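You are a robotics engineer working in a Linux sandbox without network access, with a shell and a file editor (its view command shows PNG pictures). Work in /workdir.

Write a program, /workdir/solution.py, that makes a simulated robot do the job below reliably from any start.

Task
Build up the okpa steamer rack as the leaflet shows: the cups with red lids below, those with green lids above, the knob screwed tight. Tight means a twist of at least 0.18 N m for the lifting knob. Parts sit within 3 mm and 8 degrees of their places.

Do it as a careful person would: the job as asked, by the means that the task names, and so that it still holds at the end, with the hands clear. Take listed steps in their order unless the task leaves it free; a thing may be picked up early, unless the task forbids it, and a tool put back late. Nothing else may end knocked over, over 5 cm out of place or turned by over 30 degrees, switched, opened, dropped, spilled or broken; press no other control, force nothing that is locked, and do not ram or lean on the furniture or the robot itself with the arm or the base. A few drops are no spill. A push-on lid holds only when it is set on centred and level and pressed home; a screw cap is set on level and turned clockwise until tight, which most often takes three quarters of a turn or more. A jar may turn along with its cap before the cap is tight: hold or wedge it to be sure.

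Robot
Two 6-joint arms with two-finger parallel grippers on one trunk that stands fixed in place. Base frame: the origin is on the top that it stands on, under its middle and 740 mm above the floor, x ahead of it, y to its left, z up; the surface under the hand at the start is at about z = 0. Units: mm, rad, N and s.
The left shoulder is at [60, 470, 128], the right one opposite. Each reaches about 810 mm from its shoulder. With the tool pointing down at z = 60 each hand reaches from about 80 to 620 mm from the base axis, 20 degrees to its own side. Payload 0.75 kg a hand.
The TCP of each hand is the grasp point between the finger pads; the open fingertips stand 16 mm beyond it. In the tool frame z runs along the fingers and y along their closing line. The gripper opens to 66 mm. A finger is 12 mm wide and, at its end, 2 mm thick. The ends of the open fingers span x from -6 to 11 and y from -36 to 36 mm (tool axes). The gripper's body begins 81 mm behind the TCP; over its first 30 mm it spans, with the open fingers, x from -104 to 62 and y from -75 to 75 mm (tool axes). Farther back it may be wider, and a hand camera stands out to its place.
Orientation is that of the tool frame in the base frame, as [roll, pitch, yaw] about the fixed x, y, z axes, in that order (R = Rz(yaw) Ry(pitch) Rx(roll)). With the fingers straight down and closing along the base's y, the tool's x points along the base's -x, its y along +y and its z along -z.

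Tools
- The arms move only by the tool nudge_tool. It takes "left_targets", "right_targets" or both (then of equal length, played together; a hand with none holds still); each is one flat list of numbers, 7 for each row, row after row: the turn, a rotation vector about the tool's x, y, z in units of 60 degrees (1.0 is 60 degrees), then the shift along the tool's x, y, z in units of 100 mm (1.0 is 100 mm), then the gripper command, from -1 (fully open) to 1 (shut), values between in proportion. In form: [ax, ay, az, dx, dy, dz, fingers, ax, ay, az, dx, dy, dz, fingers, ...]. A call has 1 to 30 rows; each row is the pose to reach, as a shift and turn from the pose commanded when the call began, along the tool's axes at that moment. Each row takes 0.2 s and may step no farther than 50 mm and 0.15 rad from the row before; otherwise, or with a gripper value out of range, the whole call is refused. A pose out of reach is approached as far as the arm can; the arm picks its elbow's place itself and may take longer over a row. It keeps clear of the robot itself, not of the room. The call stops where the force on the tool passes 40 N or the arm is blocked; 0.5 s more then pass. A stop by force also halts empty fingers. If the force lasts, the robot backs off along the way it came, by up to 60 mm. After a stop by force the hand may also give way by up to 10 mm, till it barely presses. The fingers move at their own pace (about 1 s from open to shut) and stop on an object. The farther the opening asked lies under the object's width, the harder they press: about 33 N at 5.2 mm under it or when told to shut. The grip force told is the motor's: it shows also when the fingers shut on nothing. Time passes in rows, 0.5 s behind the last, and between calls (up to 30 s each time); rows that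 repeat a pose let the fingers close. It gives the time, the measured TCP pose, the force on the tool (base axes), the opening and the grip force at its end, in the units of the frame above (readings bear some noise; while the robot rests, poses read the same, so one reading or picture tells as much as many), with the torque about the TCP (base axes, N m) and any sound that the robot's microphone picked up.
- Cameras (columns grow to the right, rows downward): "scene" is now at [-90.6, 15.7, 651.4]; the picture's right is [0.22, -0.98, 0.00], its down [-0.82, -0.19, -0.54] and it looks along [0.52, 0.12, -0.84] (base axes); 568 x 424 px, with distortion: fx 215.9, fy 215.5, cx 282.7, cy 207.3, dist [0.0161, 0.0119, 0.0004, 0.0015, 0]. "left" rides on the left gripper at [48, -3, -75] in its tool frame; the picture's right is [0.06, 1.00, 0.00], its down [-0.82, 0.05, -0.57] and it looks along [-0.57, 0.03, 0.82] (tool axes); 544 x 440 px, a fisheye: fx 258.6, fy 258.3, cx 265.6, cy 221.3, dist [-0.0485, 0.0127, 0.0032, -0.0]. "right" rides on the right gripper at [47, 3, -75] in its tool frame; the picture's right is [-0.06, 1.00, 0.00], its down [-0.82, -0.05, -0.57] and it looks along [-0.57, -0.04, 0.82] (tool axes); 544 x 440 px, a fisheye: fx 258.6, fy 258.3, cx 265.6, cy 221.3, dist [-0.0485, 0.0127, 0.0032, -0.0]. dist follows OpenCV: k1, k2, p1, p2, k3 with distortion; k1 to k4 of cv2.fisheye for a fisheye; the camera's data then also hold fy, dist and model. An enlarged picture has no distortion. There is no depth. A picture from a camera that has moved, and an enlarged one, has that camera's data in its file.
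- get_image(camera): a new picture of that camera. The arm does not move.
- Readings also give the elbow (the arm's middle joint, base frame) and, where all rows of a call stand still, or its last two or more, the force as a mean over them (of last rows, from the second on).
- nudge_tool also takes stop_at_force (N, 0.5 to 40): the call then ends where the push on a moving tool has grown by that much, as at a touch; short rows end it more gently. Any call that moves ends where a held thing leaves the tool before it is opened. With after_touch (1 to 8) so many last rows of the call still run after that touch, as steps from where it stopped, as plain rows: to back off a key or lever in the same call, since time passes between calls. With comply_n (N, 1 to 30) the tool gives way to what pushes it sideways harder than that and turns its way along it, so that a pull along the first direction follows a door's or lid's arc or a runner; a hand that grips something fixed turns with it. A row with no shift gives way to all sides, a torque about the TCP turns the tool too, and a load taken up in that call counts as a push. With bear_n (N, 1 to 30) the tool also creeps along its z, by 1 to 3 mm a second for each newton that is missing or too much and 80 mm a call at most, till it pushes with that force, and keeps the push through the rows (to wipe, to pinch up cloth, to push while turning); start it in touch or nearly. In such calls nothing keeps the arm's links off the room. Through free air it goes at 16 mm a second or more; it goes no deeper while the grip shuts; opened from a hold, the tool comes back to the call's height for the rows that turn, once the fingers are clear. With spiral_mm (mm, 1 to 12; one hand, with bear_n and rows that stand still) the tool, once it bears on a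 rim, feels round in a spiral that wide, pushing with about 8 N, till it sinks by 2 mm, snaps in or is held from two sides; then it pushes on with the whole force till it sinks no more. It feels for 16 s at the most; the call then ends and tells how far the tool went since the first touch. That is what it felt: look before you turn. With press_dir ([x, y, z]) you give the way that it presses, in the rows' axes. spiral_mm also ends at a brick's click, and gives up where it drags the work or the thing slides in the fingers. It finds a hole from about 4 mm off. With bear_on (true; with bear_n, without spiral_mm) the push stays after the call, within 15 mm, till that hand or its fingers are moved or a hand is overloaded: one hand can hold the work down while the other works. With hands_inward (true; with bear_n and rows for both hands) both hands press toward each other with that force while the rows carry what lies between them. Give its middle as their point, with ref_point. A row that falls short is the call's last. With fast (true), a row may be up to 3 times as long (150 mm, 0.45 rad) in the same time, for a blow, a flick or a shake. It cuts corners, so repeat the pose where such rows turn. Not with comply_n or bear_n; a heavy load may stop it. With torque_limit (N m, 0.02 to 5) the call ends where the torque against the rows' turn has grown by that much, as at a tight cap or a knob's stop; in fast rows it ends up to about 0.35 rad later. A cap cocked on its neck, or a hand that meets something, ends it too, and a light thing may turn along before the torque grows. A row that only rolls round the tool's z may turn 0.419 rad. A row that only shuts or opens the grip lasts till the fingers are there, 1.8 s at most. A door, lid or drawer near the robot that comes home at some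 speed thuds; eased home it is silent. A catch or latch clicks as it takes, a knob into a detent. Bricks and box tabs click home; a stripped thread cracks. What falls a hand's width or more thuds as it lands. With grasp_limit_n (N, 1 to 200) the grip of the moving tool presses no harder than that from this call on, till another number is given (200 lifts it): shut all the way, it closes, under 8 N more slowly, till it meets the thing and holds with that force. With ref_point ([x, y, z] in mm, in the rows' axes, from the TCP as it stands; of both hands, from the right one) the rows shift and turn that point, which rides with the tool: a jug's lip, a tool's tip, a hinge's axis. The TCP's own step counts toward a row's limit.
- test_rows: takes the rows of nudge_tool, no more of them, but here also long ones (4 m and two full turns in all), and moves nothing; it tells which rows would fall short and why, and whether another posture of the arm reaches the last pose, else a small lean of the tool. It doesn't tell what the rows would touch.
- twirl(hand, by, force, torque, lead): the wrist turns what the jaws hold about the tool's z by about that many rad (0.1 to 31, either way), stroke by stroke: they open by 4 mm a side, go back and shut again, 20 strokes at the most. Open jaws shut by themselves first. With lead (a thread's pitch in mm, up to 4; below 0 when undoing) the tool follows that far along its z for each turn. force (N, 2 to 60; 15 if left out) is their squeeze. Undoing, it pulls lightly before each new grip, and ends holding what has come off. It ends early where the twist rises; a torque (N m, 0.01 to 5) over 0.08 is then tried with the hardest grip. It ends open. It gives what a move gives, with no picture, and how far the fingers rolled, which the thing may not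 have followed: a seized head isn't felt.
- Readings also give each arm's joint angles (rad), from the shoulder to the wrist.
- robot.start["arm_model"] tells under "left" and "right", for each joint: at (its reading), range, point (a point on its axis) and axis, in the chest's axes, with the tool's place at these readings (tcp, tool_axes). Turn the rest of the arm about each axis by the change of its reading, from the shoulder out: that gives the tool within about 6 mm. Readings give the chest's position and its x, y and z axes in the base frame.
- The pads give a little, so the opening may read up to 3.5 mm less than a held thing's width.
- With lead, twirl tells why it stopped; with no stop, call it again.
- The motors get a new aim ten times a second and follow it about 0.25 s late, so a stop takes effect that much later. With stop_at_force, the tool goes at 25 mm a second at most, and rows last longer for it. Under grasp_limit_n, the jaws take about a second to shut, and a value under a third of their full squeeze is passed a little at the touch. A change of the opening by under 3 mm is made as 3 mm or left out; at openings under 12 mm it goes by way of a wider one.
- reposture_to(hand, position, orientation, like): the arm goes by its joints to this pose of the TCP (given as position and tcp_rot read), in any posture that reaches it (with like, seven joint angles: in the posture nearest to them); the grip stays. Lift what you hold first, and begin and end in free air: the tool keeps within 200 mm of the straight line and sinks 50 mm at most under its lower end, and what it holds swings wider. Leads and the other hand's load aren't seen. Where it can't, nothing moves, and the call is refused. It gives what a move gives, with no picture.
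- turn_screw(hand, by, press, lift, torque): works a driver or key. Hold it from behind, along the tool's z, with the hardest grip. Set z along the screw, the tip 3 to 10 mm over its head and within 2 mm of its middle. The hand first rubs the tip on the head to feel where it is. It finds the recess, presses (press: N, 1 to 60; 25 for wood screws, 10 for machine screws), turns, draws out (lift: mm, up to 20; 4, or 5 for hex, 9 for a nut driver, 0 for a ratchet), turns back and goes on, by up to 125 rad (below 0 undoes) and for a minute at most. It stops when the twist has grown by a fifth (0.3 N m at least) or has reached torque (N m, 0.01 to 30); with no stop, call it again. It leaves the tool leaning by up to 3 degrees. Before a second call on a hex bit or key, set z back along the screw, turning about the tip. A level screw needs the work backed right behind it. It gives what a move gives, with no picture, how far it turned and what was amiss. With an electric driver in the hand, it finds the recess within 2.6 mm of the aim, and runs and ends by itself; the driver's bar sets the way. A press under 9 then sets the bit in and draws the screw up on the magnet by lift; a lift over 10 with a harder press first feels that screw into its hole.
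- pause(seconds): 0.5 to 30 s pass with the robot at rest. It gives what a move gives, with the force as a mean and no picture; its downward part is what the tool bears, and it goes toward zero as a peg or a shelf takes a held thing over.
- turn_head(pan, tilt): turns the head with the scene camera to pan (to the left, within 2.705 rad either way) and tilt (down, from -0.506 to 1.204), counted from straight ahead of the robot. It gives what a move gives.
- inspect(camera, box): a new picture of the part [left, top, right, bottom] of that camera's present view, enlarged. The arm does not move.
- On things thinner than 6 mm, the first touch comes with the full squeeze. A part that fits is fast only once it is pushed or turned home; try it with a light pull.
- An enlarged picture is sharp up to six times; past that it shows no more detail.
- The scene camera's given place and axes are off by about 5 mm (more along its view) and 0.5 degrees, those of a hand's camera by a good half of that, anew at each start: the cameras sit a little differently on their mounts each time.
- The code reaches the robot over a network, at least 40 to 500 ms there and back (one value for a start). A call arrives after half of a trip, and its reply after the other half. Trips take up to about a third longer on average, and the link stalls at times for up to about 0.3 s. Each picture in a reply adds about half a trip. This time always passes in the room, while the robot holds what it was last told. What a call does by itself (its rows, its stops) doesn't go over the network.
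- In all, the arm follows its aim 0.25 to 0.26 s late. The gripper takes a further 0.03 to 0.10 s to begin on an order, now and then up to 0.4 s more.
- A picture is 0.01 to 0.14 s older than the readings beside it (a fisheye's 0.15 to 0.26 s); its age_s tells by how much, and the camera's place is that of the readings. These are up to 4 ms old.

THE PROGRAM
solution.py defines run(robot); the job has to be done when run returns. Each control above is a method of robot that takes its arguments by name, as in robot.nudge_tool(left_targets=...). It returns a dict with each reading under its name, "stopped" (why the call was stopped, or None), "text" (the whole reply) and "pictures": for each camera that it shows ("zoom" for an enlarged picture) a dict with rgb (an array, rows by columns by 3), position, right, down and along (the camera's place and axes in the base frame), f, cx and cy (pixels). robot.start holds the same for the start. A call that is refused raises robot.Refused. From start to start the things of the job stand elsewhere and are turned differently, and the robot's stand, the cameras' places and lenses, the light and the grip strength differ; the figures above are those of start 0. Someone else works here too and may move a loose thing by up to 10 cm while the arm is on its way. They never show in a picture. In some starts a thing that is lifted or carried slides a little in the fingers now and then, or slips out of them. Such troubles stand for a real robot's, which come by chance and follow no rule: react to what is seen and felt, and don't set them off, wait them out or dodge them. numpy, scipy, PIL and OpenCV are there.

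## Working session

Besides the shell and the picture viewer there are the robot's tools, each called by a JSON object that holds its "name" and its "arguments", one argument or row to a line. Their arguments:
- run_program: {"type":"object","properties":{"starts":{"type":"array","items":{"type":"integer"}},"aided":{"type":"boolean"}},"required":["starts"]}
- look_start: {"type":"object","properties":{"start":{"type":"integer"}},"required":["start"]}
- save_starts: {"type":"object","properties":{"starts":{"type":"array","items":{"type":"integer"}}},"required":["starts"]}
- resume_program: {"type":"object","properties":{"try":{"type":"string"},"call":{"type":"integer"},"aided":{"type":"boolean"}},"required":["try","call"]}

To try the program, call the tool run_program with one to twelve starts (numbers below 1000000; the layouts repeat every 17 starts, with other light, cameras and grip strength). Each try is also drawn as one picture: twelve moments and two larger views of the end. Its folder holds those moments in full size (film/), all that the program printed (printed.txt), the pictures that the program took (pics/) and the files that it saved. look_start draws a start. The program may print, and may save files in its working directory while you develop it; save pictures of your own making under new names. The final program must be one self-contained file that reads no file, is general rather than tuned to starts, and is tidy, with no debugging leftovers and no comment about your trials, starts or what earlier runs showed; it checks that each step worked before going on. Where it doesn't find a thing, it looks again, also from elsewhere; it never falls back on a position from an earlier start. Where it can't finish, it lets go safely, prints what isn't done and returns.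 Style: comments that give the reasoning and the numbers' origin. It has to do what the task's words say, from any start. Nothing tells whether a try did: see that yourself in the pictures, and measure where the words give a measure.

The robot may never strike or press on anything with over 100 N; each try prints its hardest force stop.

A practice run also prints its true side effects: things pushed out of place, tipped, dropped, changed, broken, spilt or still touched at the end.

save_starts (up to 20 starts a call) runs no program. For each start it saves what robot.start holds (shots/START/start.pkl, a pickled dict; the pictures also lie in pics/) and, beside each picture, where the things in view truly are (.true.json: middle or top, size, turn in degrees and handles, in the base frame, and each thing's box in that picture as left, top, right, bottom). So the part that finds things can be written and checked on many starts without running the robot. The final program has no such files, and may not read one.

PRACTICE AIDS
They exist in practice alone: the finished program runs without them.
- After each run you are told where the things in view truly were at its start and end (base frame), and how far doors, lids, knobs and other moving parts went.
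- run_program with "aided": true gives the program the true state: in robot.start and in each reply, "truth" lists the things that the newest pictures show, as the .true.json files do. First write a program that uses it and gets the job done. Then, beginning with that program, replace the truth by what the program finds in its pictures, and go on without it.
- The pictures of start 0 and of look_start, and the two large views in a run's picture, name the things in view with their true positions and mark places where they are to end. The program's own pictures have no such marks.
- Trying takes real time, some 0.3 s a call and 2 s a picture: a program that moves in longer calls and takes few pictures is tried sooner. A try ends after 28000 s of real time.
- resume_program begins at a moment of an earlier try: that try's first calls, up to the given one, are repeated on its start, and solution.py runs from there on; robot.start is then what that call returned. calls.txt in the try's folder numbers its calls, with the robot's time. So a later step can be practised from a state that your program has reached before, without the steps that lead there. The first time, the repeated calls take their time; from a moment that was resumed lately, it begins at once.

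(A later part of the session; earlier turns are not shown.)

```bash
cd /workdir && ls && ls src dev runs && wc -l src/*.py && cat src/a_geometry.py src/b_shapes.py
```

```text
dev
mont.py
pics
runs
shots
solution.py
src
start0
dev:
an1.py
an2.py
an3.py
an4.py
an5.py
an6.py
an7.py
an8.py
an9.py
build.py
col.py
core.py
dbg.py
kin0.py
lay.py
plot.py
rec.py
replay.py
t1.py
t10.py
t11.py
t12.py
t13.py
t14.py
t15.py
t16.py
t17.py
t18.py
t19.py
t2.py
t3.py
t4.py
t5.py
t6.py
t7.py
t8.py
t9.py
vis0.py
x1.py
x2.py
x3.py
x4.py
x5.py
x6.py
x_base.py

runs:
002_start2
003_start2
004_start11
004_start6
005_start3
006_start20
007_start21
007_start25
007_start29
007_start30
007_start31
007_start33
008_start46
009_start46
010_start46
011_start46
012_start46

src:
a_geometry.py
b_shapes.py
c_vision.py
d_arm.py
e_room.py
f_plan.py
g_job.py
   86 src/a_geometry.py
  199 src/b_shapes.py
  282 src/c_vision.py
  226 src/d_arm.py
  159 src/e_room.py
  137 src/f_plan.py
  156 src/g_job.py
 1245 total
"""Builds up the okpa steamer rack: tier, red cups, sleeve, tier, green cups, knob.

The arms are too soft and their readings too far off to work blind, so all
places come from pictures, by fitting the parts' outlines to the edges seen:

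1. The scene camera finds the parts. Its frame, levelled to the table, is the world.
2. Each hand looks at those parts from several postures, which calibrates its arm.
3. Each part is measured again before it is gripped, once more in the fingers
   over its place, and a last time after it is let go.

Units are mm, rad, N and s. A pose is a 4 x 4 matrix. A part's own frame lies
in the middle of its underside, with z up its axis.
"""
import itertools
from collections import namedtuple

import cv2
import numpy as np
from numpy.linalg import inv, norm
from scipy.optimize import least_squares
from scipy.spatial import ConvexHull
from scipy.spatial.transform import Rotation

DEG = np.pi / 180
X, Y, Z = np.eye(3)


class Trouble(Exception):
    """A step did not work; the text says what was seen or felt."""


# ---------------------------------------------------------------- geometry

def pose(at=(0, 0, 0), turn=(0, 0, 0)):
    """Poses from places and rotation vectors; leading dimensions broadcast."""
    at, turn = np.broadcast_arrays(np.asarray(at, float), np.asarray(turn, float))
    m = np.zeros(at.shape[:-1] + (4, 4))
    m[..., :3, :3] = Rotation.from_rotvec(turn.reshape(-1, 3).copy()).as_matrix().reshape(at.shape + (3,))
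    m[..., :3, 3] = at
    m[..., 3, 3] = 1
    return m


def about(axis, angle):
    return pose(turn=np.multiply.outer(angle, axis))


def lifted(m, height):
    return pose(height * Z) @ m


def place(m, points):
    """Points of the frame m, in the frame that m is given in."""
    return points @ np.swapaxes(m[..., :3, :3], -1, -2) + m[..., None, :3, 3]


def gap(a, b):
    """Shift and turn (six numbers, world axes) that take pose a to pose b."""
    return np.r_[b[:3, 3] - a[:3, 3], Rotation.from_matrix(b[:3, :3] @ a[:3, :3].T).as_rotvec()]


def moved(m, step):
    """The inverse of gap: moved(a, gap(a, b)) is b."""
    return pose(m[:3, 3] + step[:3], step[3:]) @ pose(-m[:3, 3]) @ m


def heading(m):
    return np.arctan2(m[1, 0], m[0, 0])


def tilt(m):
    return np.arccos(np.clip(m[2, 2], -1, 1))


def unit(v):
    return v / (norm(v, axis=-1, keepdims=True) + 1e-12)


def wrap(angle, period=2 * np.pi):
    return (angle + period / 2) % period - period / 2


def ramp(value, low, high):
    return np.clip((value - low) / (high - low), 0, 1)


# ------------------------------------------------------------------ shapes

# What lies on the inner side of an edge. The last three tell an outline from the
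# shadows and parallel edges near it; the others mirror too much to be relied on.
METAL, YELLOW, WHITE, DARK, RED, GREEN = range(6)


def ring(radius, z, x=0.0, y=0.0):
    """Points and tangents of a level circle."""
    count = int(12 * np.sqrt(radius))
    a = (np.arange(count) + .5) * 2 * np.pi / count
    out = np.c_[np.cos(a), np.sin(a), 0 * a]
    return radius * out + (x, y, z), np.cross(Z, out)


def line(a, b):
    """Points and tangents of a straight edge."""
    a, b = np.array(a, float), np.array(b, float)
    count = int(2.6 * np.sqrt(norm(b - a)))
    share = (np.arange(count)[:, None] + .5) / count
    return a + share * (b - a), np.tile(unit(b - a), (count, 1))


class Shape:
    """A turned part, as the cameras see it and as it stands in the way.

    profiles: runs of (radius, z, colour of the face that follows), drawn upward.
    marks: further edges. solids: further cones (z0, r0, z1, r1, holes).
    plate: radius, thickness and holes (x, y, radius) of a disc at its foot.
    rough: how far the true outline may stray from this one.
    """

    def __init__(self, profiles, marks=(), solids=(), plate=None, rough=.1):
        self.marks, self.rough = [(p, t, 0 * p) for p, t in marks], rough
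        self.faces = [(a, b) for run in profiles for a, b in zip(run, run[1:]) if b[1] > a[1]]
        self.cones = [(a[1], a[0], b[1], b[0], ()) for a, b in self.faces] + list(solids)
        if plate:
            radius, top, holes = plate
            self.cones.append((0, radius, top, radius, holes))
            for outward, (x, y, r) in [(1, (0, 0, radius))] + [(-1, hole) for hole in holes]:
                points, tangents = ring(r, top, x, y)
                self.marks.append((points, tangents, outward * np.cross(tangents, Z)))
        self.height = max(c[2] for c in self.cones)
        self.radius = max(max(c[1], c[3]) for c in self.cones)
        rims = []
        for run in profiles:
            for before, (r, z, colour), after in zip(run, run[1:], run[2:]):
                points, tangents = ring(r, z)
                out = np.cross(tangents, Z)
                back, on = (unit((v[0] - r) * out + (v[1] - z) * Z) for v in (before, after))
                rims.append((points, tangents, back, on, np.tile([before[2], colour], (len(out), 1))))
        self.rims = [np.concatenate(column) for column in zip(*rims)]
        self.skin = np.vstack([ring(r, z)[0][::3] for z0, r0, z1, r1, _ in self.cones
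                               for r, z in ((r0, z0), (r1, z1))])

    def edges(self, eye):
        """Points, tangents, inward directions, colours and roughness of the edges that show from eye."""
        points, tangents, back, on, colours = self.rims
        facing = np.c_[(np.cross(back, tangents) * (eye - points)).sum(1),
                       (np.cross(tangents, on) * (eye - points)).sum(1)] > 0
        # A crease within one colour is too faint to use, except on metal.
        shows = facing.any(1) & ~(facing.all(1) & (colours[:, 0] == colours[:, 1]) & (colours[:, 0] != METAL))
        seen = np.where(facing, colours, -1)
        inward = np.where(seen[:, :1] >= seen[:, 1:], back, on)
        found = [(points[shows], tangents[shows], inward[shows], seen.max(1)[shows])]
        for (r0, z0, colour), (r1, z1, _) in self.faces:
            grazing = (r0 + (r1 - r0) * (eye[2] - z0) / (z1 - z0)) / (norm(eye[:2]) + 1e-9)
            if z1 - z0 > 3 and abs(grazing) < 1:
                for side in (-1, 1):
                    a = np.arctan2(eye[1], eye[0]) + side * np.arccos(grazing)
                    out = np.array([np.cos(a), np.sin(a), 0])
                    p, t = line(r0 * out + z0 * Z, r1 * out + z1 * Z)
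                    found.append((p, t, 0 * p - out, np.full(len(p), colour)))
        found = [(*edge, np.full(len(edge[0]), self.rough)) for edge in found]
        # Where a plate's wall shows, its bevel and its lower edge crowd round the upper one.
        found += [(p, t, t, np.full(len(p), METAL), self.rough + .7 * ramp((wall * unit(eye - p)).sum(1), 0, .2))
                  for p, t, wall in self.marks]
        return [np.concatenate(column) for column in zip(*found)]

    def hides(self, points, eye):
        """Which points the part hides from eye. It is shrunk by 0.3 mm, so as to keep its own outline."""
        ray = unit(eye - points)
        rise = np.where(abs(ray[:, 2]) < 1e-6, 1e-6, ray[:, 2])
        hidden = np.zeros(len(points), bool)
        for z0, r0, z1, r1, holes in self.cones:
            ends = np.sort((np.array([[z0 + .1], [z1 - .1]]) - points[:, 2]) / rise, axis=0)
            ends = np.clip(ends, .3, norm(eye - points, axis=1))
            slope = (r1 - r0) / (z1 - z0)
            wide, widens = r0 - .3 + slope * (points[:, 2] - z0), slope * rise
            a = (ray[:, :2] ** 2).sum(1) - widens ** 2
            b = (points[:, :2] * ray[:, :2]).sum(1) - wide * widens
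            for t in (*ends, np.clip(-b / np.maximum(a, 1e-9), *ends)):
                at = points[:, :2] + t[:, None] * ray[:, :2]
                inside = (ends[1] > ends[0]) & (norm(at, axis=1) < wide + t * widens)
                for x, y, r in holes:
                    inside &= norm(at - (x, y), axis=1) > r + .3
                hidden |= inside
        return hidden

    def distance(self, points):
        """How far points lie outside the part, holes counted as filled."""
        r, z = np.hypot(points[..., 0], points[..., 1]), points[..., 2]
        least = np.inf
        for z0, r0, z1, r1, _ in self.cones:
            side, end = r - np.interp(z, (z0, z1), (r0, r1)), np.maximum(z0 - z, z - z1)
            outside = np.hypot(np.maximum(side, 0), np.maximum(end, 0))
            least = np.minimum(least, outside + np.minimum(np.maximum(side, end), 0))
        return least


class Block:
    """A convex piece of the robot, given by its two ends (z, x from, x to, y from, y to)."""

    def __init__(self, *ends, spacing=8):
        ends = np.array(ends, float)
        size = np.ptp(ends[:, 1:3]), np.ptp(ends[:, 3:]), np.ptp(ends[:, 0])
        grid = np.array(list(itertools.product(*(np.linspace(0, 1, int(s / spacing) + 2) for s in size))))
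        u, v, w = grid[(grid % 1 == 0).any(1)].T
        z, x0, x1, y0, y1 = (ends[0] + np.outer(w, ends[1] - ends[0])).T
        self.skin = np.c_[x0 + u * (x1 - x0), y0 + v * (y1 - y0), z]
        self.planes = np.unique(ConvexHull(self.skin).equations.round(5), axis=0)

    def hides(self, points, eye):
        """As Shape.hides, but grown by 1.5 mm, so that the piece's own outline isn't taken for a part's."""
        normals, offsets = self.planes[:, :3], self.planes[:, 3] - 1.5
        at_eye = normals @ eye + offsets
        if at_eye.max() < 10:       # the camera's own housing
            return np.zeros(len(points), bool)
        at_point = points @ normals.T + offsets
        crossing = at_point / (at_point - at_eye + 1e-9)
        enters = np.where(at_eye < at_point, crossing, 0).max(1)
        leaves = np.where(at_eye >= at_point, crossing, 1).min(1)
        return np.maximum(enters, 0) < np.minimum(leaves, 1)


class Thing:
    """A shape at a pose. After a fit, support is the share of its outline that was seen to match."""

    def __init__(self, shape, at, kind=None):
        self.shape, self.pose, self.kind = shape, at, kind
        self.support = self.shown = 0.0

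    @property
    def middle(self):
        return self.pose[:3, 3] + self.pose[:3, 2] * self.shape.height / 2

    @property
    def skin(self):
        return place(self.pose, self.shape.skin)

    def distance(self, points):
        return self.shape.distance(place(inv(self.pose), points))


# The parts' sizes, as fitted to their outlines in enlarged pictures.
PLATE, HUB, SLEEVE, COLLAR, STUD_TOP = 2.6, 30.0, 40.0, 44.4, 158.7
ROD_TOP = COLLAR + HUB + SLEEVE + HUB       # where the knob ends up
SQUARE_TOP = 138.0                          # above this the rod tapers
CUP_SHOULDER = 29.5                         # a cup hangs in its hole by this step
BOARD = 9.0                                 # the wooden boards that parts may stand on
HOLES = [(58.8 * np.cos(a), 58.8 * np.sin(a), 25.1) for a in np.array([45, 135, 225, 315]) * DEG]
SQUARE = np.array([(1, 1), (-1, 1), (-1, -1), (1, -1)])


def cup_shape(lid):
    return Shape([[(0, .5, YELLOW), (20.1, .5, YELLOW), (24.9, CUP_SHOULDER, WHITE), (27.5, CUP_SHOULDER, WHITE),
                   (27.75, 40.8, lid), (28.05, 50.5, lid), (27.05, 51.5, lid), (0, 51.5, lid)]], rough=.2)


SHAPES = {
    'stand': Shape([[(11.85, 4.8, METAL), (11.85, COLLAR, METAL), (0, COLLAR, METAL)],
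                    [(2.85, ROD_TOP, METAL), (2.85, STUD_TOP - 1, METAL), (2, STUD_TOP, METAL)]],
                   marks=[line((*5 * c, COLLAR), (*5 * c, SQUARE_TOP)) for c in SQUARE],
                   solids=[(COLLAR, 5.2, 141, 5.2, ())], plate=(89.68, 4.8, ())),
    'tier': Shape([[(11.9, PLATE, METAL), (11.9, HUB, METAL), (0, HUB, METAL)]],
                  marks=[line((*4.9 * SQUARE[i - 1], HUB), (*4.9 * SQUARE[i], HUB)) for i in range(4)],
                  plate=(93.8, PLATE, HOLES)),
    'red cup': cup_shape(RED),
    'green cup': cup_shape(GREEN),
    'sleeve': Shape([[(0, 0, METAL), (13, 0, METAL), (13, SLEEVE, METAL), (0, SLEEVE, METAL)]],
                    marks=[ring(7, 0), ring(7, SLEEVE)]),
    'knob': Shape([[(0, 0, DARK), (15.8, 0, DARK), (16.7, 4, DARK), (16.7, 24, DARK), (15.3, 27.3, DARK), (0, 27.3, DARK)]],
                  rough=.6),      # ten ribs stand out to a radius of 18
}


def column(x, y, z, height, radius, narrowing=0):
    profile = [(0, 0, METAL), (radius, 0, METAL), (radius - narrowing, height, METAL), (0, height, METAL)]
    return Thing(Shape([profile]), pose((x, y, z)))


# What is fixed and must be kept clear of, as measured in pictures. Wide columns stand for flat faces.
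FIXTURES = [column(0, 0, 0, 30, 50), column(0, 0, 0, 700, 30),                  # the robot's trunk
            *(column(60, y, 0, height, radius)                                  # the arms' feet
              for y in (470, -470) for height, radius in ((12, 120), (85, 85), (170, 55))),
            column(9540, 0, 0, 270, 9000, 80),                                  # the leaflet, which leans back
            column(300, -9590, 0, 2000, 9000)]                                  # the wall on the right
```

```bash
cd /workdir && cat src/c_vision.py
```

```text
# ------------------------------------------------------------------ vision

# A thing's visible edge points in space and in the picture, and what share of all its edges they are.
Outline = namedtuple('Outline', 'points uv normals colours rough shown')


class View:
    """A picture with its camera's pose, and the pieces of the robot that were in the way."""

    def __init__(self, picture, at, blockers=()):
        self.rgb, self.pose, self.blockers = picture['rgb'], at, list(blockers)
        self.focal = np.array([picture['f'], picture.get('fy', picture['f'])])
        self.centre = np.array([picture['cx'], picture['cy']])
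        self.model, self.dist = picture.get('model'), picture.get('dist')
        smooth = cv2.GaussianBlur(self.rgb.astype(np.float32), (0, 0), .7)
        self.tone = 20 * np.sqrt(smooth + 10)       # evens out the grain between dark and bright
        # Shares of the brightness don't depend on the light. Red minus green reads
        # 0.47 on a red lid, -0.31 on a green one and under 0.1 on all else.
        r, g, b = np.moveaxis(smooth, -1, 0)
        total = r + g + b + 30
        warm = (r - g) / total
        self.colours = {RED: ramp(warm, .15, .35), GREEN: ramp(-warm, .08, .24), DARK: -1.5 * np.log(total)}
        self.fields = {}

    def pixels(self, points):
        p = place(inv(self.pose), points)
        if self.model == 'fisheye':
            off = np.hypot(p[..., 0], p[..., 1]) + 1e-9
            angle = np.arctan2(off, p[..., 2])
            u = p[..., :2] * (angle * np.polyval([*self.dist[::-1], 1], angle ** 2) / off)[..., None]
        else:
            u = p[..., :2] / np.maximum(p[..., 2:], 1)
            if self.model:
                k1, k2, p1, p2, k3 = self.dist
                x, y, rr = u[..., 0], u[..., 1], (u ** 2).sum(-1)
                u = u * np.polyval([k3, k2, k1, 1], rr)[..., None] + np.stack(
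                    [2 * p1 * x * y + p2 * (rr + 2 * x * x), 2 * p2 * x * y + p1 * (rr + 2 * y * y)], -1)
        return u * self.focal + self.centre

    def covers(self, uv):
        inside = ((uv > 3) & (uv < np.array(self.rgb.shape[1::-1]) - 4)).all(-1)
        if self.model == 'fisheye':     # its picture is round
            inside &= norm(uv - self.centre, axis=-1) < .48 * self.rgb.shape[1]
        return inside

    def outline(self, thing, others=None):
        """The thing's visible edges. Without others, only its own body counts as hiding them."""
        eye = self.pose[:3, 3]
        own = inv(thing.pose)
        points, tangents, inward, colours, rough = thing.shape.edges(place(own, eye)[0])
        keep = np.flatnonzero(~thing.shape.hides(points, place(own, eye)[0]))
        uv = self.pixels(place(thing.pose, points))
        keep = keep[np.unique(uv[keep] // 3 @ (1, 1e4), return_index=True)[1]]      # crowded points tell no more than one
        whole = max(len(keep), 1)
        if others is not None:
            keep = keep[self.covers(uv[keep])]
            for other in (*others, *self.blockers):
                if other is not thing and len(keep):
                    back = inv(other.pose)
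                    keep = keep[~other.shape.hides(place(back @ thing.pose, points[keep]), place(back, eye)[0])]
        points, uv = points[keep], uv[keep]
        along, inward = (self.pixels(place(thing.pose, points + .1 * d[keep])) - uv for d in (tangents, inward))
        normals = unit(along)[:, ::-1] * (1, -1)
        normals[(inward * normals).sum(1) > 0] *= -1
        return Outline(place(thing.pose, points), uv, normals, colours[keep], rough[keep], len(keep) / whole)

    def crossings(self, uv, normals, colours, span):
        """Offsets and weights of the four best edges within span pixels along each normal."""
        steps = np.arange(-span - 3, span + 3.1, .5)
        along = normals[:, None, ::-1] * (1, -1)

        def profile(image, aside):
            grid = (uv[:, None] + steps[:, None] * normals[:, None] + aside * along).astype(np.float32)
            return cv2.remap(image, grid, None, cv2.INTER_CUBIC, borderMode=cv2.BORDER_REPLICATE)

        tone = np.mean([profile(self.tone, aside) for aside in (-1.5, 0, 1.5)], axis=0)
        slope = norm(tone[:, 2:] - tone[:, :-2], axis=2)
        left, mid, right = slope[:, 4:-6], slope[:, 5:-5], slope[:, 6:-4]
        # The grain makes slopes of about 2; stronger edges count more, up to a point.
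        weights = ((mid >= left) & (mid > right)) * np.sqrt(ramp(mid, 2.5, 20))
        offsets = steps[6:-6] + .25 * (left - right) / np.minimum(left - 2 * mid + right, -1e-6)
        for colour in set(colours) & set(self.colours):
            share = profile(self.colours[colour], 0)[colours == colour]
            weights[colours == colour] *= ramp(share[:, :-12] - share[:, 12:], .1, .5)
        best = np.argsort(-weights, axis=1)[:, :4]
        return np.take_along_axis(offsets, best, 1), np.take_along_axis(weights, best, 1)

    def match(self, things, others):
        """How much edge there is right under the things' outlines."""
        total = 0.0
        for outline in (self.outline(thing, others) for thing in things):
            if outline.shown:
                offsets, weights = self.crossings(*outline[1:4], 3)
                total += (weights * np.exp(-.5 * (offsets / .7) ** 2)).max(1).sum()
        return total

    def field(self, colour):
        """The edges' directions as vectors of length up to 1; with doubled angles where their sign is unknown."""
        if colour not in self.fields:
            image = self.colours.get(colour, self.tone)
            gx, gy = (cv2.Sobel(image, cv2.CV_32F, *order) / 8 for order in ((1, 0), (0, 1)))
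            if colour in self.colours:
                field = -np.dstack([gx, gy]) / np.sqrt(gx * gx + gy * gy + .06 ** 2)[..., None]
            else:
                xx, xy, yy = (cv2.GaussianBlur((a * b).sum(2), (0, 0), .8) for a, b in ((gx, gx), (gx, gy), (gy, gy)))
                field = np.dstack([xx - yy, 2 * xy]) / (xx + yy + 3 ** 2)[..., None]
            self.fields[colour] = cv2.GaussianBlur(field, (0, 0), .6)
        return self.fields[colour]

    def slide(self, uv, normals, colours, span):
        """Slides an outline over the picture by up to span pixels: the best score (up to 1) and its shift."""
        if len(uv) == 0:
            return 0.0, np.zeros(2)
        uv = np.rint(uv).astype(int)
        corner, size = uv.min(0), np.ptp(uv, axis=0) + 1
        doubled = np.c_[normals[:, 0] ** 2 - normals[:, 1] ** 2, 2 * normals.prod(1)]
        colours = np.maximum(colours, WHITE)        # the edges without a sign share one field
        scores = 0
        for colour in set(colours):
            these = colours == colour
            stencil = np.zeros((size[1], size[0], 2), np.float32)
            np.add.at(stencil, tuple((uv - corner)[these].T[::-1]), (doubled if colour == WHITE else normals)[these])
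            patch = cv2.warpAffine(self.field(colour), np.c_[np.eye(2), span - corner], (size + 2 * span).tolist(),
                                   flags=cv2.INTER_NEAREST)
            scores = scores + cv2.matchTemplate(patch, stencil, cv2.TM_CCORR)
        v, u = np.unravel_index(scores.argmax(), scores.shape)
        return scores[v, u] / len(uv), np.array([u, v]) - span


class Freedom:
    """Lets some things and views move together in a fit, by about spread: shift and turn in the axes of pivot."""

    def __init__(self, members, pivot, spread):
        self.members, self.pivot, self.spread = members, pivot, np.array(spread, float)


def alone(thing, shift, turn, rise=None, spin=None):
    """The freedom of a single thing in world axes; rise and spin are for z where they differ."""
    rise, spin = shift if rise is None else rise, turn if spin is None else spin
    return Freedom([thing], pose(thing.middle), [shift, shift, rise, turn, turn, spin])


def fit(views, things, freedoms, others=(), span=8):
    """Moves what is free until the things' outlines lie on the edges in the views.

    Each outline point is drawn to the edges near it, at first to all within span
    pixels and at last only to those within one. Returns the covariance of the
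    freedoms and leaves each thing's support and shown share with it.
    """
    spread = np.concatenate([f.spread for f in freedoms])
    used = np.zeros(len(spread))            # in units of spread, so the prior is the identity
    knowledge = np.eye(len(spread))
    for reach in [span] + [s for s in (12, 8, 5, 3) if s < span] + [3]:
        slopes, offsets, weights, slack, owners = [], [], [], [], []
        for thing in things:
            thing.support = thing.shown = 0.0
            for view in views:
                points, uv, normals, colours, rough, shown = view.outline(thing, (*things, *others))
                if len(points) == 0:
                    continue
                thing.shown = max(thing.shown, shown)
                pull = np.stack([((view.pixels(points + .01 * axis) - uv) * normals).sum(1) / .01
                                 for axis in (X, Y, Z)], 1)
                slopes.append(np.hstack([
                    ((thing in f.members) - (view in f.members)) * part @ f.pivot[:3, :3]
                    for f in freedoms for part in (pull, np.cross(points - f.pivot[:3, 3], pull))]) * spread)
                offset, weight = view.crossings(uv, normals, colours, reach)
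                offsets.append(offset)
                weights.append(weight)
                slack.append((rough * norm(pull, axis=1))[:, None])
                owners += [thing] * len(points)
        if not owners:
            break
        slopes, offsets, weights, slack = map(np.vstack, (slopes, offsets, weights, slack))
        step = np.zeros(len(spread))
        for blur in np.geomspace(reach / 2, max(reach / 6, .7), 10):
            blur = np.hypot(blur, slack)
            near = weights * np.exp(-.5 * ((offsets - (slopes @ step)[:, None]) / blur) ** 2)
            near /= (near.sum(1, keepdims=True) + .15) * (2 * blur) ** 2     # 0.15: the edge may be missing
            knowledge = slopes.T @ (slopes * near.sum(1)[:, None]) + np.eye(len(spread))
            step = np.linalg.solve(knowledge, slopes.T @ (near * offsets).sum(1) - used)
        used += step
        for f, change in zip(freedoms, (step * spread).reshape(-1, 6)):
            change = f.pivot @ pose(change[:3], change[3:]) @ inv(f.pivot)
            for member in f.members:
                member.pose = change @ member.pose
        matched = ((abs(offsets - (slopes @ step)[:, None]) < 1 + 1.5 * slack) * ramp(weights, 0, .5)).max(1)
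        for thing in set(owners):
            thing.support = matched[[owner is thing for owner in owners]].mean()
    return inv(knowledge) * np.outer(spread, spread)


def locate(view, things):
    """Finds a hand camera's pose from known things, though it be 10 degrees off. Returns its covariance, or None."""
    start, tries = view.pose, []
    for roll in np.array([-4, 0, 4]) * DEG:
        view.pose = start @ about(Z, roll)
        outlines = [view.outline(thing, things)[1:4] for thing in things]
        uv, normals, colours = map(np.concatenate, zip(*outlines))
        middle = norm(uv - view.centre, axis=1) < 220       # here a turn of the camera only shifts the picture
        score, shift = view.slide(uv[middle], normals[middle], colours[middle], 45)
        tries.append((score, view.pose @ pose(turn=np.r_[shift[1], -shift[0], 0] / view.focal[0])))
    view.pose = max(tries, key=lambda pair: pair[0])[1]
    for span in (20, 5):
        covariance = fit([view], things, [Freedom([view], pose(view.pose[:3, 3]), [12] * 3 + [3 * DEG] * 3)], span=span)
    shown = sum(thing.shown for thing in things)
    return covariance if shown > 1.5 and sum(thing.support * thing.shown for thing in things) > .7 * shown else None


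TABLE = np.array([[-60, -640], [640, 760]])     # the part of the table that is searched: all that the arms reach
GRAIN = 1.25                                    # mm of table per pixel of a plan view


def plan_view(views):
    """Joins views taken from one point into one that looks straight down; level circles stay circles in it."""
    eye = views[0].pose[:3, 3]
    rows, columns = ((TABLE[1] - TABLE[0]) / GRAIN).astype(int)
    v, u = np.mgrid[:rows, :columns]
    ground = np.dstack([TABLE[1, 0] - GRAIN * v, TABLE[1, 1] - GRAIN * u, 0 * u])
    total, weight = np.zeros((rows, columns, 3)), np.full((rows, columns, 1), 1e-9)
    for view in views:
        uv = view.pixels(ground)
        margin = np.minimum(uv, np.array(view.rgb.shape[1::-1]) - uv).min(2)
        share = (view.covers(uv) * ramp(margin, 0, 30))[..., None]       # feathered, so seams make no edges
        total += share * cv2.remap(view.rgb, uv.astype(np.float32), None, cv2.INTER_CUBIC)
        weight += share
    at = pose(eye)
    at[:3, :3] = np.array([-Y, -X, -Z]).T
    cy, cx = (TABLE[1] - eye[:2]) / GRAIN
    return View({'rgb': total / weight, 'f': eye[2] / GRAIN, 'cx': cx, 'cy': cy}, at, views[0].blockers)


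def resting(shape, lean, direction):
    """A part's pose on the table, its middle over the origin and its axis leaning toward direction."""
    m = about(Z, direction) @ about(Y, lean) @ pose(-shape.height / 2 * Z)
    return lifted(m, -place(m, shape.skin)[:, 2].min())


def ways_to_lie(kind):
    """Pairs of lean and direction. A tapered cup lies at 75 degrees; a tier repeats every quarter turn."""
    if kind == 'stand':
        return [(0, 0)]
    if kind == 'tier':
        return [(0, a) for a in np.arange(0, 90, 7.5) * DEG]
    if 'cup' in kind:
        return [(0, 0), (np.pi, 0)] + [(75 * DEG, a) for a in np.arange(0, 360, 15) * DEG]
    return [(0, 0)] + [(np.pi / 2, a) for a in np.arange(0, 180, 15) * DEG]


def align(view, thing, span, others=None):
    """Shifts a thing over the table, by up to span mm, to where its outline fits best. Returns the score."""
    _, uv, normals, colours, _, shown = view.outline(thing, others)
    per_mm = (view.pixels(thing.middle + np.array([X, Y])) - view.pixels(thing.middle[None])).T
    score, shift = view.slide(uv, normals, colours, int(min(span * norm(per_mm, 2), 150)))
    thing.pose = pose((*np.linalg.lstsq(per_mm, shift, rcond=.05)[0], 0)) @ thing.pose
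    return score * ramp(shown, 0, .6)


def guesses(view, kind, spot, span, others=None):
    """For each way to lie, the place within span mm of spot that fits best; with scores, best first."""
    found = []
    for lean, direction in ways_to_lie(kind):
        thing = Thing(SHAPES[kind], pose((*spot[:2], BOARD / 2)) @ resting(SHAPES[kind], lean, direction), kind)
        found.append((align(view, thing, span, others) - .04 * (lean > 0), thing))      # in doubt it stands
    return sorted(found, key=lambda pair: -pair[0])


def spots_for(plan, kind):
    """Where to look for a part, and how far round each place: by a lid's colour, or else everywhere."""
    if 'cup' not in kind:
        span = 110 if SHAPES[kind].radius > 50 else 50
        return itertools.product(*(np.arange(low + span, high, 2 * span) for low, high in TABLE.T)), span
    lids = (plan.colours[RED if 'red' in kind else GREEN] > .5).astype(np.uint8)
    depth = cv2.distanceTransform(lids, cv2.DIST_L2, 3)
    eye, spots = plan.pose[:3, 3], []
    while depth.max() > 2.5:        # a lid seen edge on is still 11 mm wide
        v, u = np.unravel_index(depth.argmax(), depth.shape)
        spots.append(eye[:2] - ((u, v) - plan.centre)[::-1] * (eye[2] - 40) / plan.focal[0])
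        cv2.circle(depth, (int(u), int(v)), int(35 / GRAIN), 0, -1)
    return spots, 40
```

```bash
cd /workdir && cat src/d_arm.py src/e_room.py
```

```text
# -------------------------------------------------------------------- arms

# The chain of robot.start['arm_model']: each joint's place in the link before it, and its axis.
LINKS = [((0, 0, 0), Z), ((0, 0, 0), Y), ((59.5, 0, 300), Y), ((0, 0, 200), Z), ((0, 0, 100), Y), ((0, 0, 199.7), Z)]
JOINT_RANGE = np.array([[-3.054, -1.815, .035, -3.054, -1.833, -3.054], [3.054, 1.222, 3.107, 3.054, 2.199, 3.054]])
UPPER_ARM, FOREARM, HAND = np.hypot(59.5, 300), 300.0, 199.7
ELBOW_SET = np.arctan2(59.5, 300)
OPEN = 66.0
DOWN = about(Y, np.pi)      # the tool with its fingers straight down

# How far each joint's command has to lead it, as fitted to the readings: against the arm's weight
# and the friction that this adds (both per mm of the hand's lever), and against plain friction.
SAG = np.array([0, .28, .13, .6, .6, 0]) * DEG / 100
DRAG = np.array([0, .17, .07, 0, 0, 0]) * DEG / 100
FRICTION = np.array([.15, .24, .25, .15, .17, .2]) * DEG

# The robot's pieces, as (link, block), measured in pictures. The last link's frame is the tool's.
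BODY = [(1, Block((110, -25, 25, -35, 35), (310, -25, 25, -35, 35), spacing=50)),
        (2, Block((-40, -35, 35, -50, 50), (300, -25, 25, -35, 35), spacing=40)),
        (5, Block((-230, -30, 30, -40, 40), (-96, -28, 28, -30, 30), spacing=20)),     # wrist
        (5, Block((-96, -33, 30, -76, 76), (-72, -24, 18, -76, 76))),                  # the fingers' rail
        (5, Block((-93, 20, 63, -10, 10), (-72, 42, 63, -10, 10))),                    # hand camera
        (5, Block((-130, -110, -25, -21, 21), (-88, -110, -62, -21, 21)))]             # block on the other side
FINGER = [Block((16, -6, 6, 0, 2), (-38, -26, 26, 0, 19), spacing=6), Block((-38, -28, 28, 0, 24), (-72, -20, 20, 0, 26))]

# What may be off about an arm, and by about how much (see the task's notes on readings and cameras):
# the joints' zeros, the place and lean of its foot, the place and turn of its camera on the hand.
DOUBT = np.r_[[3 * DEG] * 6, 8, 8, 4, .5 * DEG, .5 * DEG, 1e-6, [2.5] * 3, [.3 * DEG] * 3]


def chain(foot, q):
    """The frames of the six links for joint angles q (..., 6)."""
    frames = [foot]
    for i, (at, axis) in enumerate(LINKS):
        frames.append(frames[-1] @ pose(at, np.multiply.outer(q[..., i], axis)))
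    return frames[1:]


def solve(foot, tool):
    """Joint angles for tool poses, elbow up and wrist bent forward; NaN where they are out of reach."""
    tool = inv(foot) @ tool
    x, y, z = np.moveaxis(tool[..., :3, 3] - HAND * tool[..., :3, 2], -1, 0)
    bend = (x * x + y * y + z * z - UPPER_ARM ** 2 - FOREARM ** 2) / (2 * UPPER_ARM * FOREARM)
    bend = np.arccos(np.where(abs(bend) < 1, bend, np.nan))
    waist = np.arctan2(y, x)
    lean = np.arctan2(np.hypot(x, y), z) - np.arctan2(FOREARM * np.sin(bend), UPPER_ARM + FOREARM * np.cos(bend))
    r = about(Y, -np.nan_to_num(lean + bend)) @ about(Z, -waist) @ tool
    return np.stack([waist, lean - ELBOW_SET, bend + ELBOW_SET, np.arctan2(r[..., 1, 2], r[..., 0, 2]),
                     np.arccos(np.clip(r[..., 2, 2], -1, 1)), np.arctan2(r[..., 2, 1], -r[..., 2, 0])], -1)


def camera_pose(picture):
    m = pose(picture['position'])
    m[:3, :3] = Rotation.from_matrix(np.array([picture['right'], picture['down'], picture['along']]).T).as_matrix()
    return m


class Arm:
    """One arm, worked in joint angles, with its friction and its calibration allowed for."""

    def __init__(self, robot, name):
        self.robot, self.name = robot, name
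        self.side = 1 if name == 'left' else -1
        self.mirror = np.array([-self.side, 1, 1, -self.side, 1, -self.side])
        self.foot = pose((60, 470 * self.side, 128))
        self.load, self.grip = None, None       # the part in the fingers, and the tool's pose in its frame
        self.note(robot.start)
        self.mount = inv(self.nominal(self.q)) @ camera_pose(robot.start['pictures'][name])
        self.mount[:3, 3] = 47.5, -3 * self.side, -75
        self.errors, self.sightings = np.zeros(len(DOUBT)), []
        self.command = None         # the commanded joint angles, while they are known
        self.opening = OPEN

    def note(self, reply):
        self.reply = reply
        self.q = np.delete(reply[self.name + '_joint angles'], 2) * self.mirror     # the third reading is a dummy
        self.width = reply[self.name + '_grip_width']
        if self.load:
            self.load.pose = self.tool() @ inv(self.grip)

    def nominal(self, q):
        return chain(self.foot, q)[-1]

    def frames(self, q, errors=None):
        """Where the links truly are at the readings q."""
        errors = self.errors if errors is None else errors
        return chain(self.foot @ pose(errors[6:9], errors[9:12]), q + errors[:6])

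    def tool(self, q=None):
        return self.frames(self.q if q is None else q)[-1]

    def joints(self, tool):
        """The readings at which the tool truly has these poses."""
        return solve(self.foot @ pose(self.errors[6:9], self.errors[9:12]), tool) - self.errors[:6]

    def eye(self, q, errors=None):
        errors = self.errors if errors is None else errors
        return self.frames(q, errors)[-1] @ pose(errors[12:15], errors[15:18]) @ self.mount

    def pieces(self, q, width):
        frames = self.frames(q)
        sides = [frames[-1] @ about(Z, turn) @ pose(width / 2 * Y) for turn in (0, np.pi)]
        return [Thing(block, side) for side in sides for block in FINGER] + [Thing(block, frames[i]) for i, block in BODY]

    def learn(self, seen, covariance):
        """Adds a camera pose, found from known things at the present readings, and solves the calibration anew."""
        unmodelled = np.diag([.8] * 3 + [.12 * DEG] * 3) ** 2
        self.sightings.append((self.q, seen, inv(np.linalg.cholesky(covariance + unmodelled))))

        def misfit(scaled):
            return np.concatenate([scaled] + [weigh @ gap(self.eye(q, scaled * DOUBT), camera)
                                              for q, camera, weigh in self.sightings])

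        self.errors = least_squares(misfit, self.errors / DOUBT, loss='soft_l1', f_scale=2.5).x * DOUBT

    def leads(self, q):
        """By how much the commands must lead the joints at q, to move them down (first row) or up in angle."""
        frames = chain(self.foot, q)
        hand = place(frames[-1], -120 * Z)[0]
        lever = np.array([np.cross(m[:3, :3] @ axis, hand - m[:3, 3])[2] for m, (_, axis) in zip(frames, LINKS)])
        if self.load and self.load.kind == 'tier':      # it adds a quarter to the weight
            lever *= 1.25
        return SAG * lever + np.outer((-1, 1), FRICTION + DRAG * abs(lever))

    def resume(self):
        """Rows count from the commanded pose, which can't be read; this sets it to a known one close by."""
        self.command = self.q + self.leads(self.q).mean(0)
        tool = self.nominal(self.command)
        self.note(self.robot.reposture_to(
            hand=self.name, position=tool[:3, 3].tolist(),
            orientation=Rotation.from_matrix(tool[:3, :3]).as_euler('xyz').tolist(),
            like=np.insert(self.command * self.mirror, 2, 0).tolist()))

    def send(self, commands, **options):
        """Plays commanded joint angles as rows, with rows put in between where the steps are too long."""
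        poses = [self.nominal(self.command)]
        for before, after in zip([self.command, *commands], commands):
            step = gap(poses[-1], self.nominal(after))
            count = int(max(norm(step[:3]) / 46, norm(step[3:]) / .14)) + 1
            poses += list(self.nominal(np.linspace(before, after, count + 1)[1:]))
        for first in range(0, len(poses) - 1, 22):      # 22 rows stay under half a turn
            steps = [gap(np.eye(4), inv(poses[first]) @ m) for m in poses[first + 1:first + 23]]
            rows = [[*step[3:] / (60 * DEG), *step[:3] / 100, 1 - 2 * self.opening / OPEN] for step in steps]
            self.note(self.robot.nudge_tool(**{self.name + '_targets': np.ravel(rows).tolist()}, **options))
            if self.reply['stopped'] or 'out of reach' in self.reply['text']:
                self.command = None
                raise Trouble(f"the {self.name} arm stopped short: {self.reply['stopped'] or 'out of reach'}")
        self.command = commands[-1]

    def follow(self, path, rest=2, **options):
        """Takes the readings through path and rests for so many rows. Each command leads its joint the way it has to go."""
        if self.command is None:
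            self.resume()
        commands, last = [self.command], self.q
        for q in path:
            going = abs(q - last) > .06 * DEG       # a reading's steps are 0.088 degrees
            down, up = self.leads(q)
            commands.append(np.where(going, q + np.where(q > last, up, down), commands[-1]))
            last = np.where(going, q, last)
        self.send(commands[1:] + commands[-1:] * rest, **options)

    def dipped(self, q, depth):
        """The readings q with the shoulder alone turned, so that the tool sinks by depth."""
        return q + np.eye(6)[1] * depth / norm((self.tool(q) - self.foot)[:2, 3])

    def dip(self, depth):
        """Lowers the tool by the shoulder alone; returns how far it sank.

        A joint sticks and slips by some 0.3 degrees, so a straight way strays by 2 mm.
        But the stud is about level with the shoulder, whose errors there only change the depth.
        """
        height = self.tool()[2, 3]
        self.follow(np.linspace(self.q, self.dipped(self.q, depth), 4)[1:])
        return height - self.tool()[2, 3]

    def trim(self, goal, within):
        """Sets the tool so that a dip would take it to within so many mm of goal. Tells whether it was so already.

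        The wrist does the most, at the cost of a slight tilt: its short lever makes its slips small.
        """
        ease = np.array([.1, 0, .08, 1, 1, 1]) * DEG
        weigh = 1 / np.array([.3, .3, 3, .7 * DEG, .7 * DEG, DEG])
        owed = np.zeros(6)
        for tries in range(5):
            q = self.dipped(self.q, (self.tool() - goal)[2, 3])
            miss = gap(self.tool(q), goal)
            if norm(miss[:2]) < within and norm(miss[3:]) < 1.5 * DEG * within:
                return tries == 0
            slopes = weigh[:, None] * np.array([gap(self.tool(q), self.tool(q + step)) for step in np.diag(ease)]).T
            step = ease * np.linalg.solve(slopes.T @ slopes + np.eye(6), slopes.T @ (weigh * miss))
            aim = self.q + step + np.where(step * owed > 0, owed, 0)        # a joint that stuck is asked for more
            self.follow([aim])
            owed = aim - self.q
        return False

    def line(self, goal, stride=25):
        """The readings along a straight way from the present pose to goal."""
        start = self.tool()
        step = gap(start, goal)
        count = int(max(norm(step[:3]), norm(step[3:]) * 300) / stride) + 1
        path = self.joints(np.array([moved(start, step * (i + 1) / count) for i in range(count)]))
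        if not ((path > JOINT_RANGE[0]) & (path < JOINT_RANGE[1])).all():
            raise Trouble(f'the {self.name} arm does not reach')
        return path

    def arc(self, q, bulge=0, stride=40):
        """The readings along a way straight in the joints, with bulge added at its middle; it eases in and out."""
        share = np.linspace(0, 1, 41)[:, None]
        curve = self.q + (1 - np.cos(np.pi * share)) / 2 * (q - self.q) + np.sin(np.pi * share) * bulge
        stops = self.nominal(curve)
        steps = np.array([gap(a, b) for a, b in zip(stops, stops[1:])])
        along = np.cumsum([0, *np.maximum(norm(steps[:, :3], axis=1), 300 * norm(steps[:, 3:], axis=1))])
        count = int(along[-1] / stride) + 1
        rows = np.cumsum([.5] + [1] * (count - 1) + [.5]) / count * along[-1]
        return np.stack([np.interp(rows, along, joint) for joint in curve.T], 1)

    def posture(self, inward, radius, height, lean, roll):
        """The readings for a place by the foot: its bearing from ahead, and the fingers' outward lean, in degrees."""
        plane = pose(self.foot[:3, 3] * (1, 1, 0)) @ about(Z, -self.side * inward * DEG)
        return self.joints(plane @ pose((radius, 0, height)) @ about(Y, -lean * DEG) @ DOWN @ about(Z, roll * DEG))

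    def jaws(self, opening, force=200):
        self.opening = opening
        self.follow([self.q], rest=0, grasp_limit_n=force)


# -------------------------------------------------------------------- room

PARTS = {'tier': 2, 'stand': 1, 'red cup': 4, 'green cup': 4, 'knob': 1, 'sleeve': 1}      # the easiest to find first
FOUND = .85     # the support that a new find needs: other edges in the room reach 0.8 by chance
THERE = .7      # the support that shows a part to be where it is expected


def loose(thing):
    """The freedom of a part that lies about. The knob's ribs blur its outline too much to tell its lean."""
    return alone(thing, 4, (.5 if thing.kind == 'knob' else 5) * DEG, spin=5 * DEG)


class Room:
    """Where the parts are, by the cameras. rack lists the stand and what is built on it so far."""

    def __init__(self, robot):
        self.robot = robot
        self.arms = [Arm(robot, name) for name in ('left', 'right')]
        self.scene = robot.start['pictures']['scene']
        self.level = np.eye(4)      # from the scene camera's reported frame to the world
        self.things, self.rack = [], []

    def missing(self):
        return [kind for kind, count in PARTS.items() if sum(t.kind == kind for t in self.things) < count]

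    def blockers(self):
        return [piece for arm in self.arms for piece in arm.pieces(arm.q, arm.width)]

    def zoom(self, points):
        """An enlarged view of these points from the scene camera; 96 pixels give its sharpest enlargement."""
        uv = View(self.scene, self.level @ camera_pose(self.scene)).pixels(points)
        whole = np.array(self.scene['rgb'].shape[1::-1])
        size = np.clip(np.ptp(uv, axis=0) + 12, (96, 72), whole)
        corner = np.clip((uv.min(0) + uv.max(0) - size) / 2, 0, whole - size)
        picture = self.robot.inspect(camera='scene', box=np.r_[corner, corner + size].astype(int).tolist())['pictures']['zoom']
        return View(picture, self.level @ camera_pose(picture), self.blockers())

    def hand_view(self, arm):
        picture = self.robot.get_image(camera=arm.name)['pictures'][arm.name]
        return View(picture, arm.eye(arm.q), arm.pieces(arm.q, arm.width))

    def together(self, *added):
        """The rack's freedom: it slides and turns on the table. It is set level anew, so that errors don't add up."""
        stand = self.rack[0].pose
        flat = pose((*stand[:2, 3], 0), heading(stand) * Z)
        for thing in (*self.rack, *added):
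            thing.pose = flat @ inv(stand) @ thing.pose
        return Freedom([*self.rack, *added], flat, [4, 4, .7, .15 * DEG, .15 * DEG, 3 * DEG])

    def vacant(self, thing):
        """Whether a find lies where a part could, clear of the fixtures and of the parts already known."""
        return all(other.distance(thing.middle)[0] > .3 * thing.shape.radius for other in self.things) \
            and all(fixture.distance(thing.middle)[0] > -15 for fixture in FIXTURES)

    def search(self, plan, views=()):
        """Adds the missing parts that show in a plan view. Each find must hold up in a closer picture, or in views."""
        def best(kind, spots, span, others):
            found = sorted((guesses(plan, kind, spot, span, others)[0] for spot in spots), key=lambda pair: -pair[0])
            return [thing for score, thing in found if score > .3 and self.vacant(thing)]

        for kind in self.missing():
            rough = best(kind, *spots_for(plan, kind), None)[:PARTS[kind] + 4]
            for thing in best(kind, [thing.middle for thing in rough], 15, self.things):
                if kind in self.missing() and self.vacant(thing):
                    closer = [*views, self.zoom(thing.skin)]
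                    for span in (12, 4):
                        fit(closer, [thing], [loose(thing)], self.things, span)
                    if kind == 'stand':
                        self.turn_to_fit([thing], closer, np.pi / 2)
                        fit(closer, [thing], [loose(thing)], self.things, 3)
                    if thing.support > FOUND and thing.shown > .4:
                        self.things.append(thing)
                        self.rack += [thing] * (kind == 'stand')

    def turn_to_fit(self, group, views, period):
        """Turns a group about the axis of its first member to where it fits best."""
        starts = [thing.pose for thing in group]

        def turned(angle):
            for thing, start in zip(group, starts):
                thing.pose = starts[0] @ about(Z, angle) @ inv(starts[0]) @ start
            return sum(view.match(group, {*self.things, *group}) for view in views)

        turned(max(np.arange(0, period, 4 * DEG), key=turned))

    def rack_shows(self):
        """Whether the last fit saw the rack where it is thought to be."""
        shown = sum(thing.shown for thing in self.rack)
        return shown > .15 and sum(thing.support * thing.shown for thing in self.rack) > THERE * shown

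    def follow_rack(self, plan):
        """Measures the rack. If it was moved, its top plate tells where to, and the rest how it is turned."""
        for moved_away in (False, True):
            if moved_away:
                top = [thing for thing in self.rack if thing.kind in ('stand', 'tier')][-1]
                probe = Thing(top.shape, top.pose)
                for span in (130, 15):
                    align(plan, probe, span)
                shift = probe.pose @ inv(top.pose)
                for thing in self.rack:
                    thing.pose = shift @ thing.pose
            views = [self.zoom(np.vstack([thing.skin for thing in self.rack]))]
            fit(views, self.rack, [self.together()], self.things, 12)
            if moved_away or len(self.rack) == 1:
                self.turn_to_fit(self.rack, views, 2 * np.pi)
            fit(views, self.rack, [self.together()], self.things, 5)
            if self.rack_shows():
                return
        raise Trouble('the rack does not show as it was built')

    def survey(self):
        """With the arms parked: checks the known parts and seeks the missing ones. Returns the plan view."""
        xs, ys = np.linspace(*TABLE[:, 0], 3), np.linspace(*TABLE[:, 1], 5)
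        tiles = [self.zoom(np.array(list(itertools.product(xs[i:i + 2], ys[j:j + 2], [0]))))
                 for i in range(2) for j in range(4)]
        plan = plan_view(tiles)
        for thing in [t for t in self.things if t not in self.rack + [arm.load for arm in self.arms]]:
            fit(tiles, [thing], [loose(thing)], self.things)
            if thing.support < THERE and thing.shown > .3:
                self.things.remove(thing)
        if self.rack:
            self.follow_rack(plan)
        self.search(plan)
        return plan

    def set_level(self):
        """Levels the world by the parts that stand flat, each on the table or on a board."""
        flat = [thing for thing in self.things if thing.shape.radius > 20 and tilt(thing.pose) < 3 * DEG]
        foot = self.rack[0].pose[:3, 3]

        def change(x):
            return pose((*foot[:2], x[0]), (x[1], x[2], 0)) @ pose(-foot)

        def misfit(x):
            poses = change(x) @ np.array([thing.pose for thing in flat])
            leans = poses[:, :2, 2] * [[thing.shape.radius] for thing in flat] * 3     # wide parts tell it best
            return np.r_[x[0], wrap(poses[:, 2, 3], BOARD), leans.ravel()]

        self.level = change(least_squares(misfit, np.zeros(3), loss='soft_l1', x_scale=(1, .003, .003)).x)
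        for thing in self.things:
            thing.pose = self.level @ thing.pose

    def look(self, arm, subject=(), *freedoms):
        """Measures subject and the arm's load in a picture each of its own camera and the scene's.

        Returns the change that takes a pose in the world to the arm's own reckoning of it.
        """
        hand = self.hand_view(arm)
        held = [arm.load] if arm.load else []
        things = [*subject, *held]
        views = [hand, self.zoom(np.vstack([thing.skin for thing in things]))]
        carried = Freedom([hand, *held], pose(arm.tool()[:3, 3]), [2] * 3 + [.4 * DEG] * 3)
        for span in (16, 4):
            fit(views, things, [carried, *freedoms, *map(loose, held)], self.things, span)
        if held:
            arm.grip = inv(arm.load.pose) @ arm.tool()
        return arm.eye(arm.q) @ inv(hand.pose)
```

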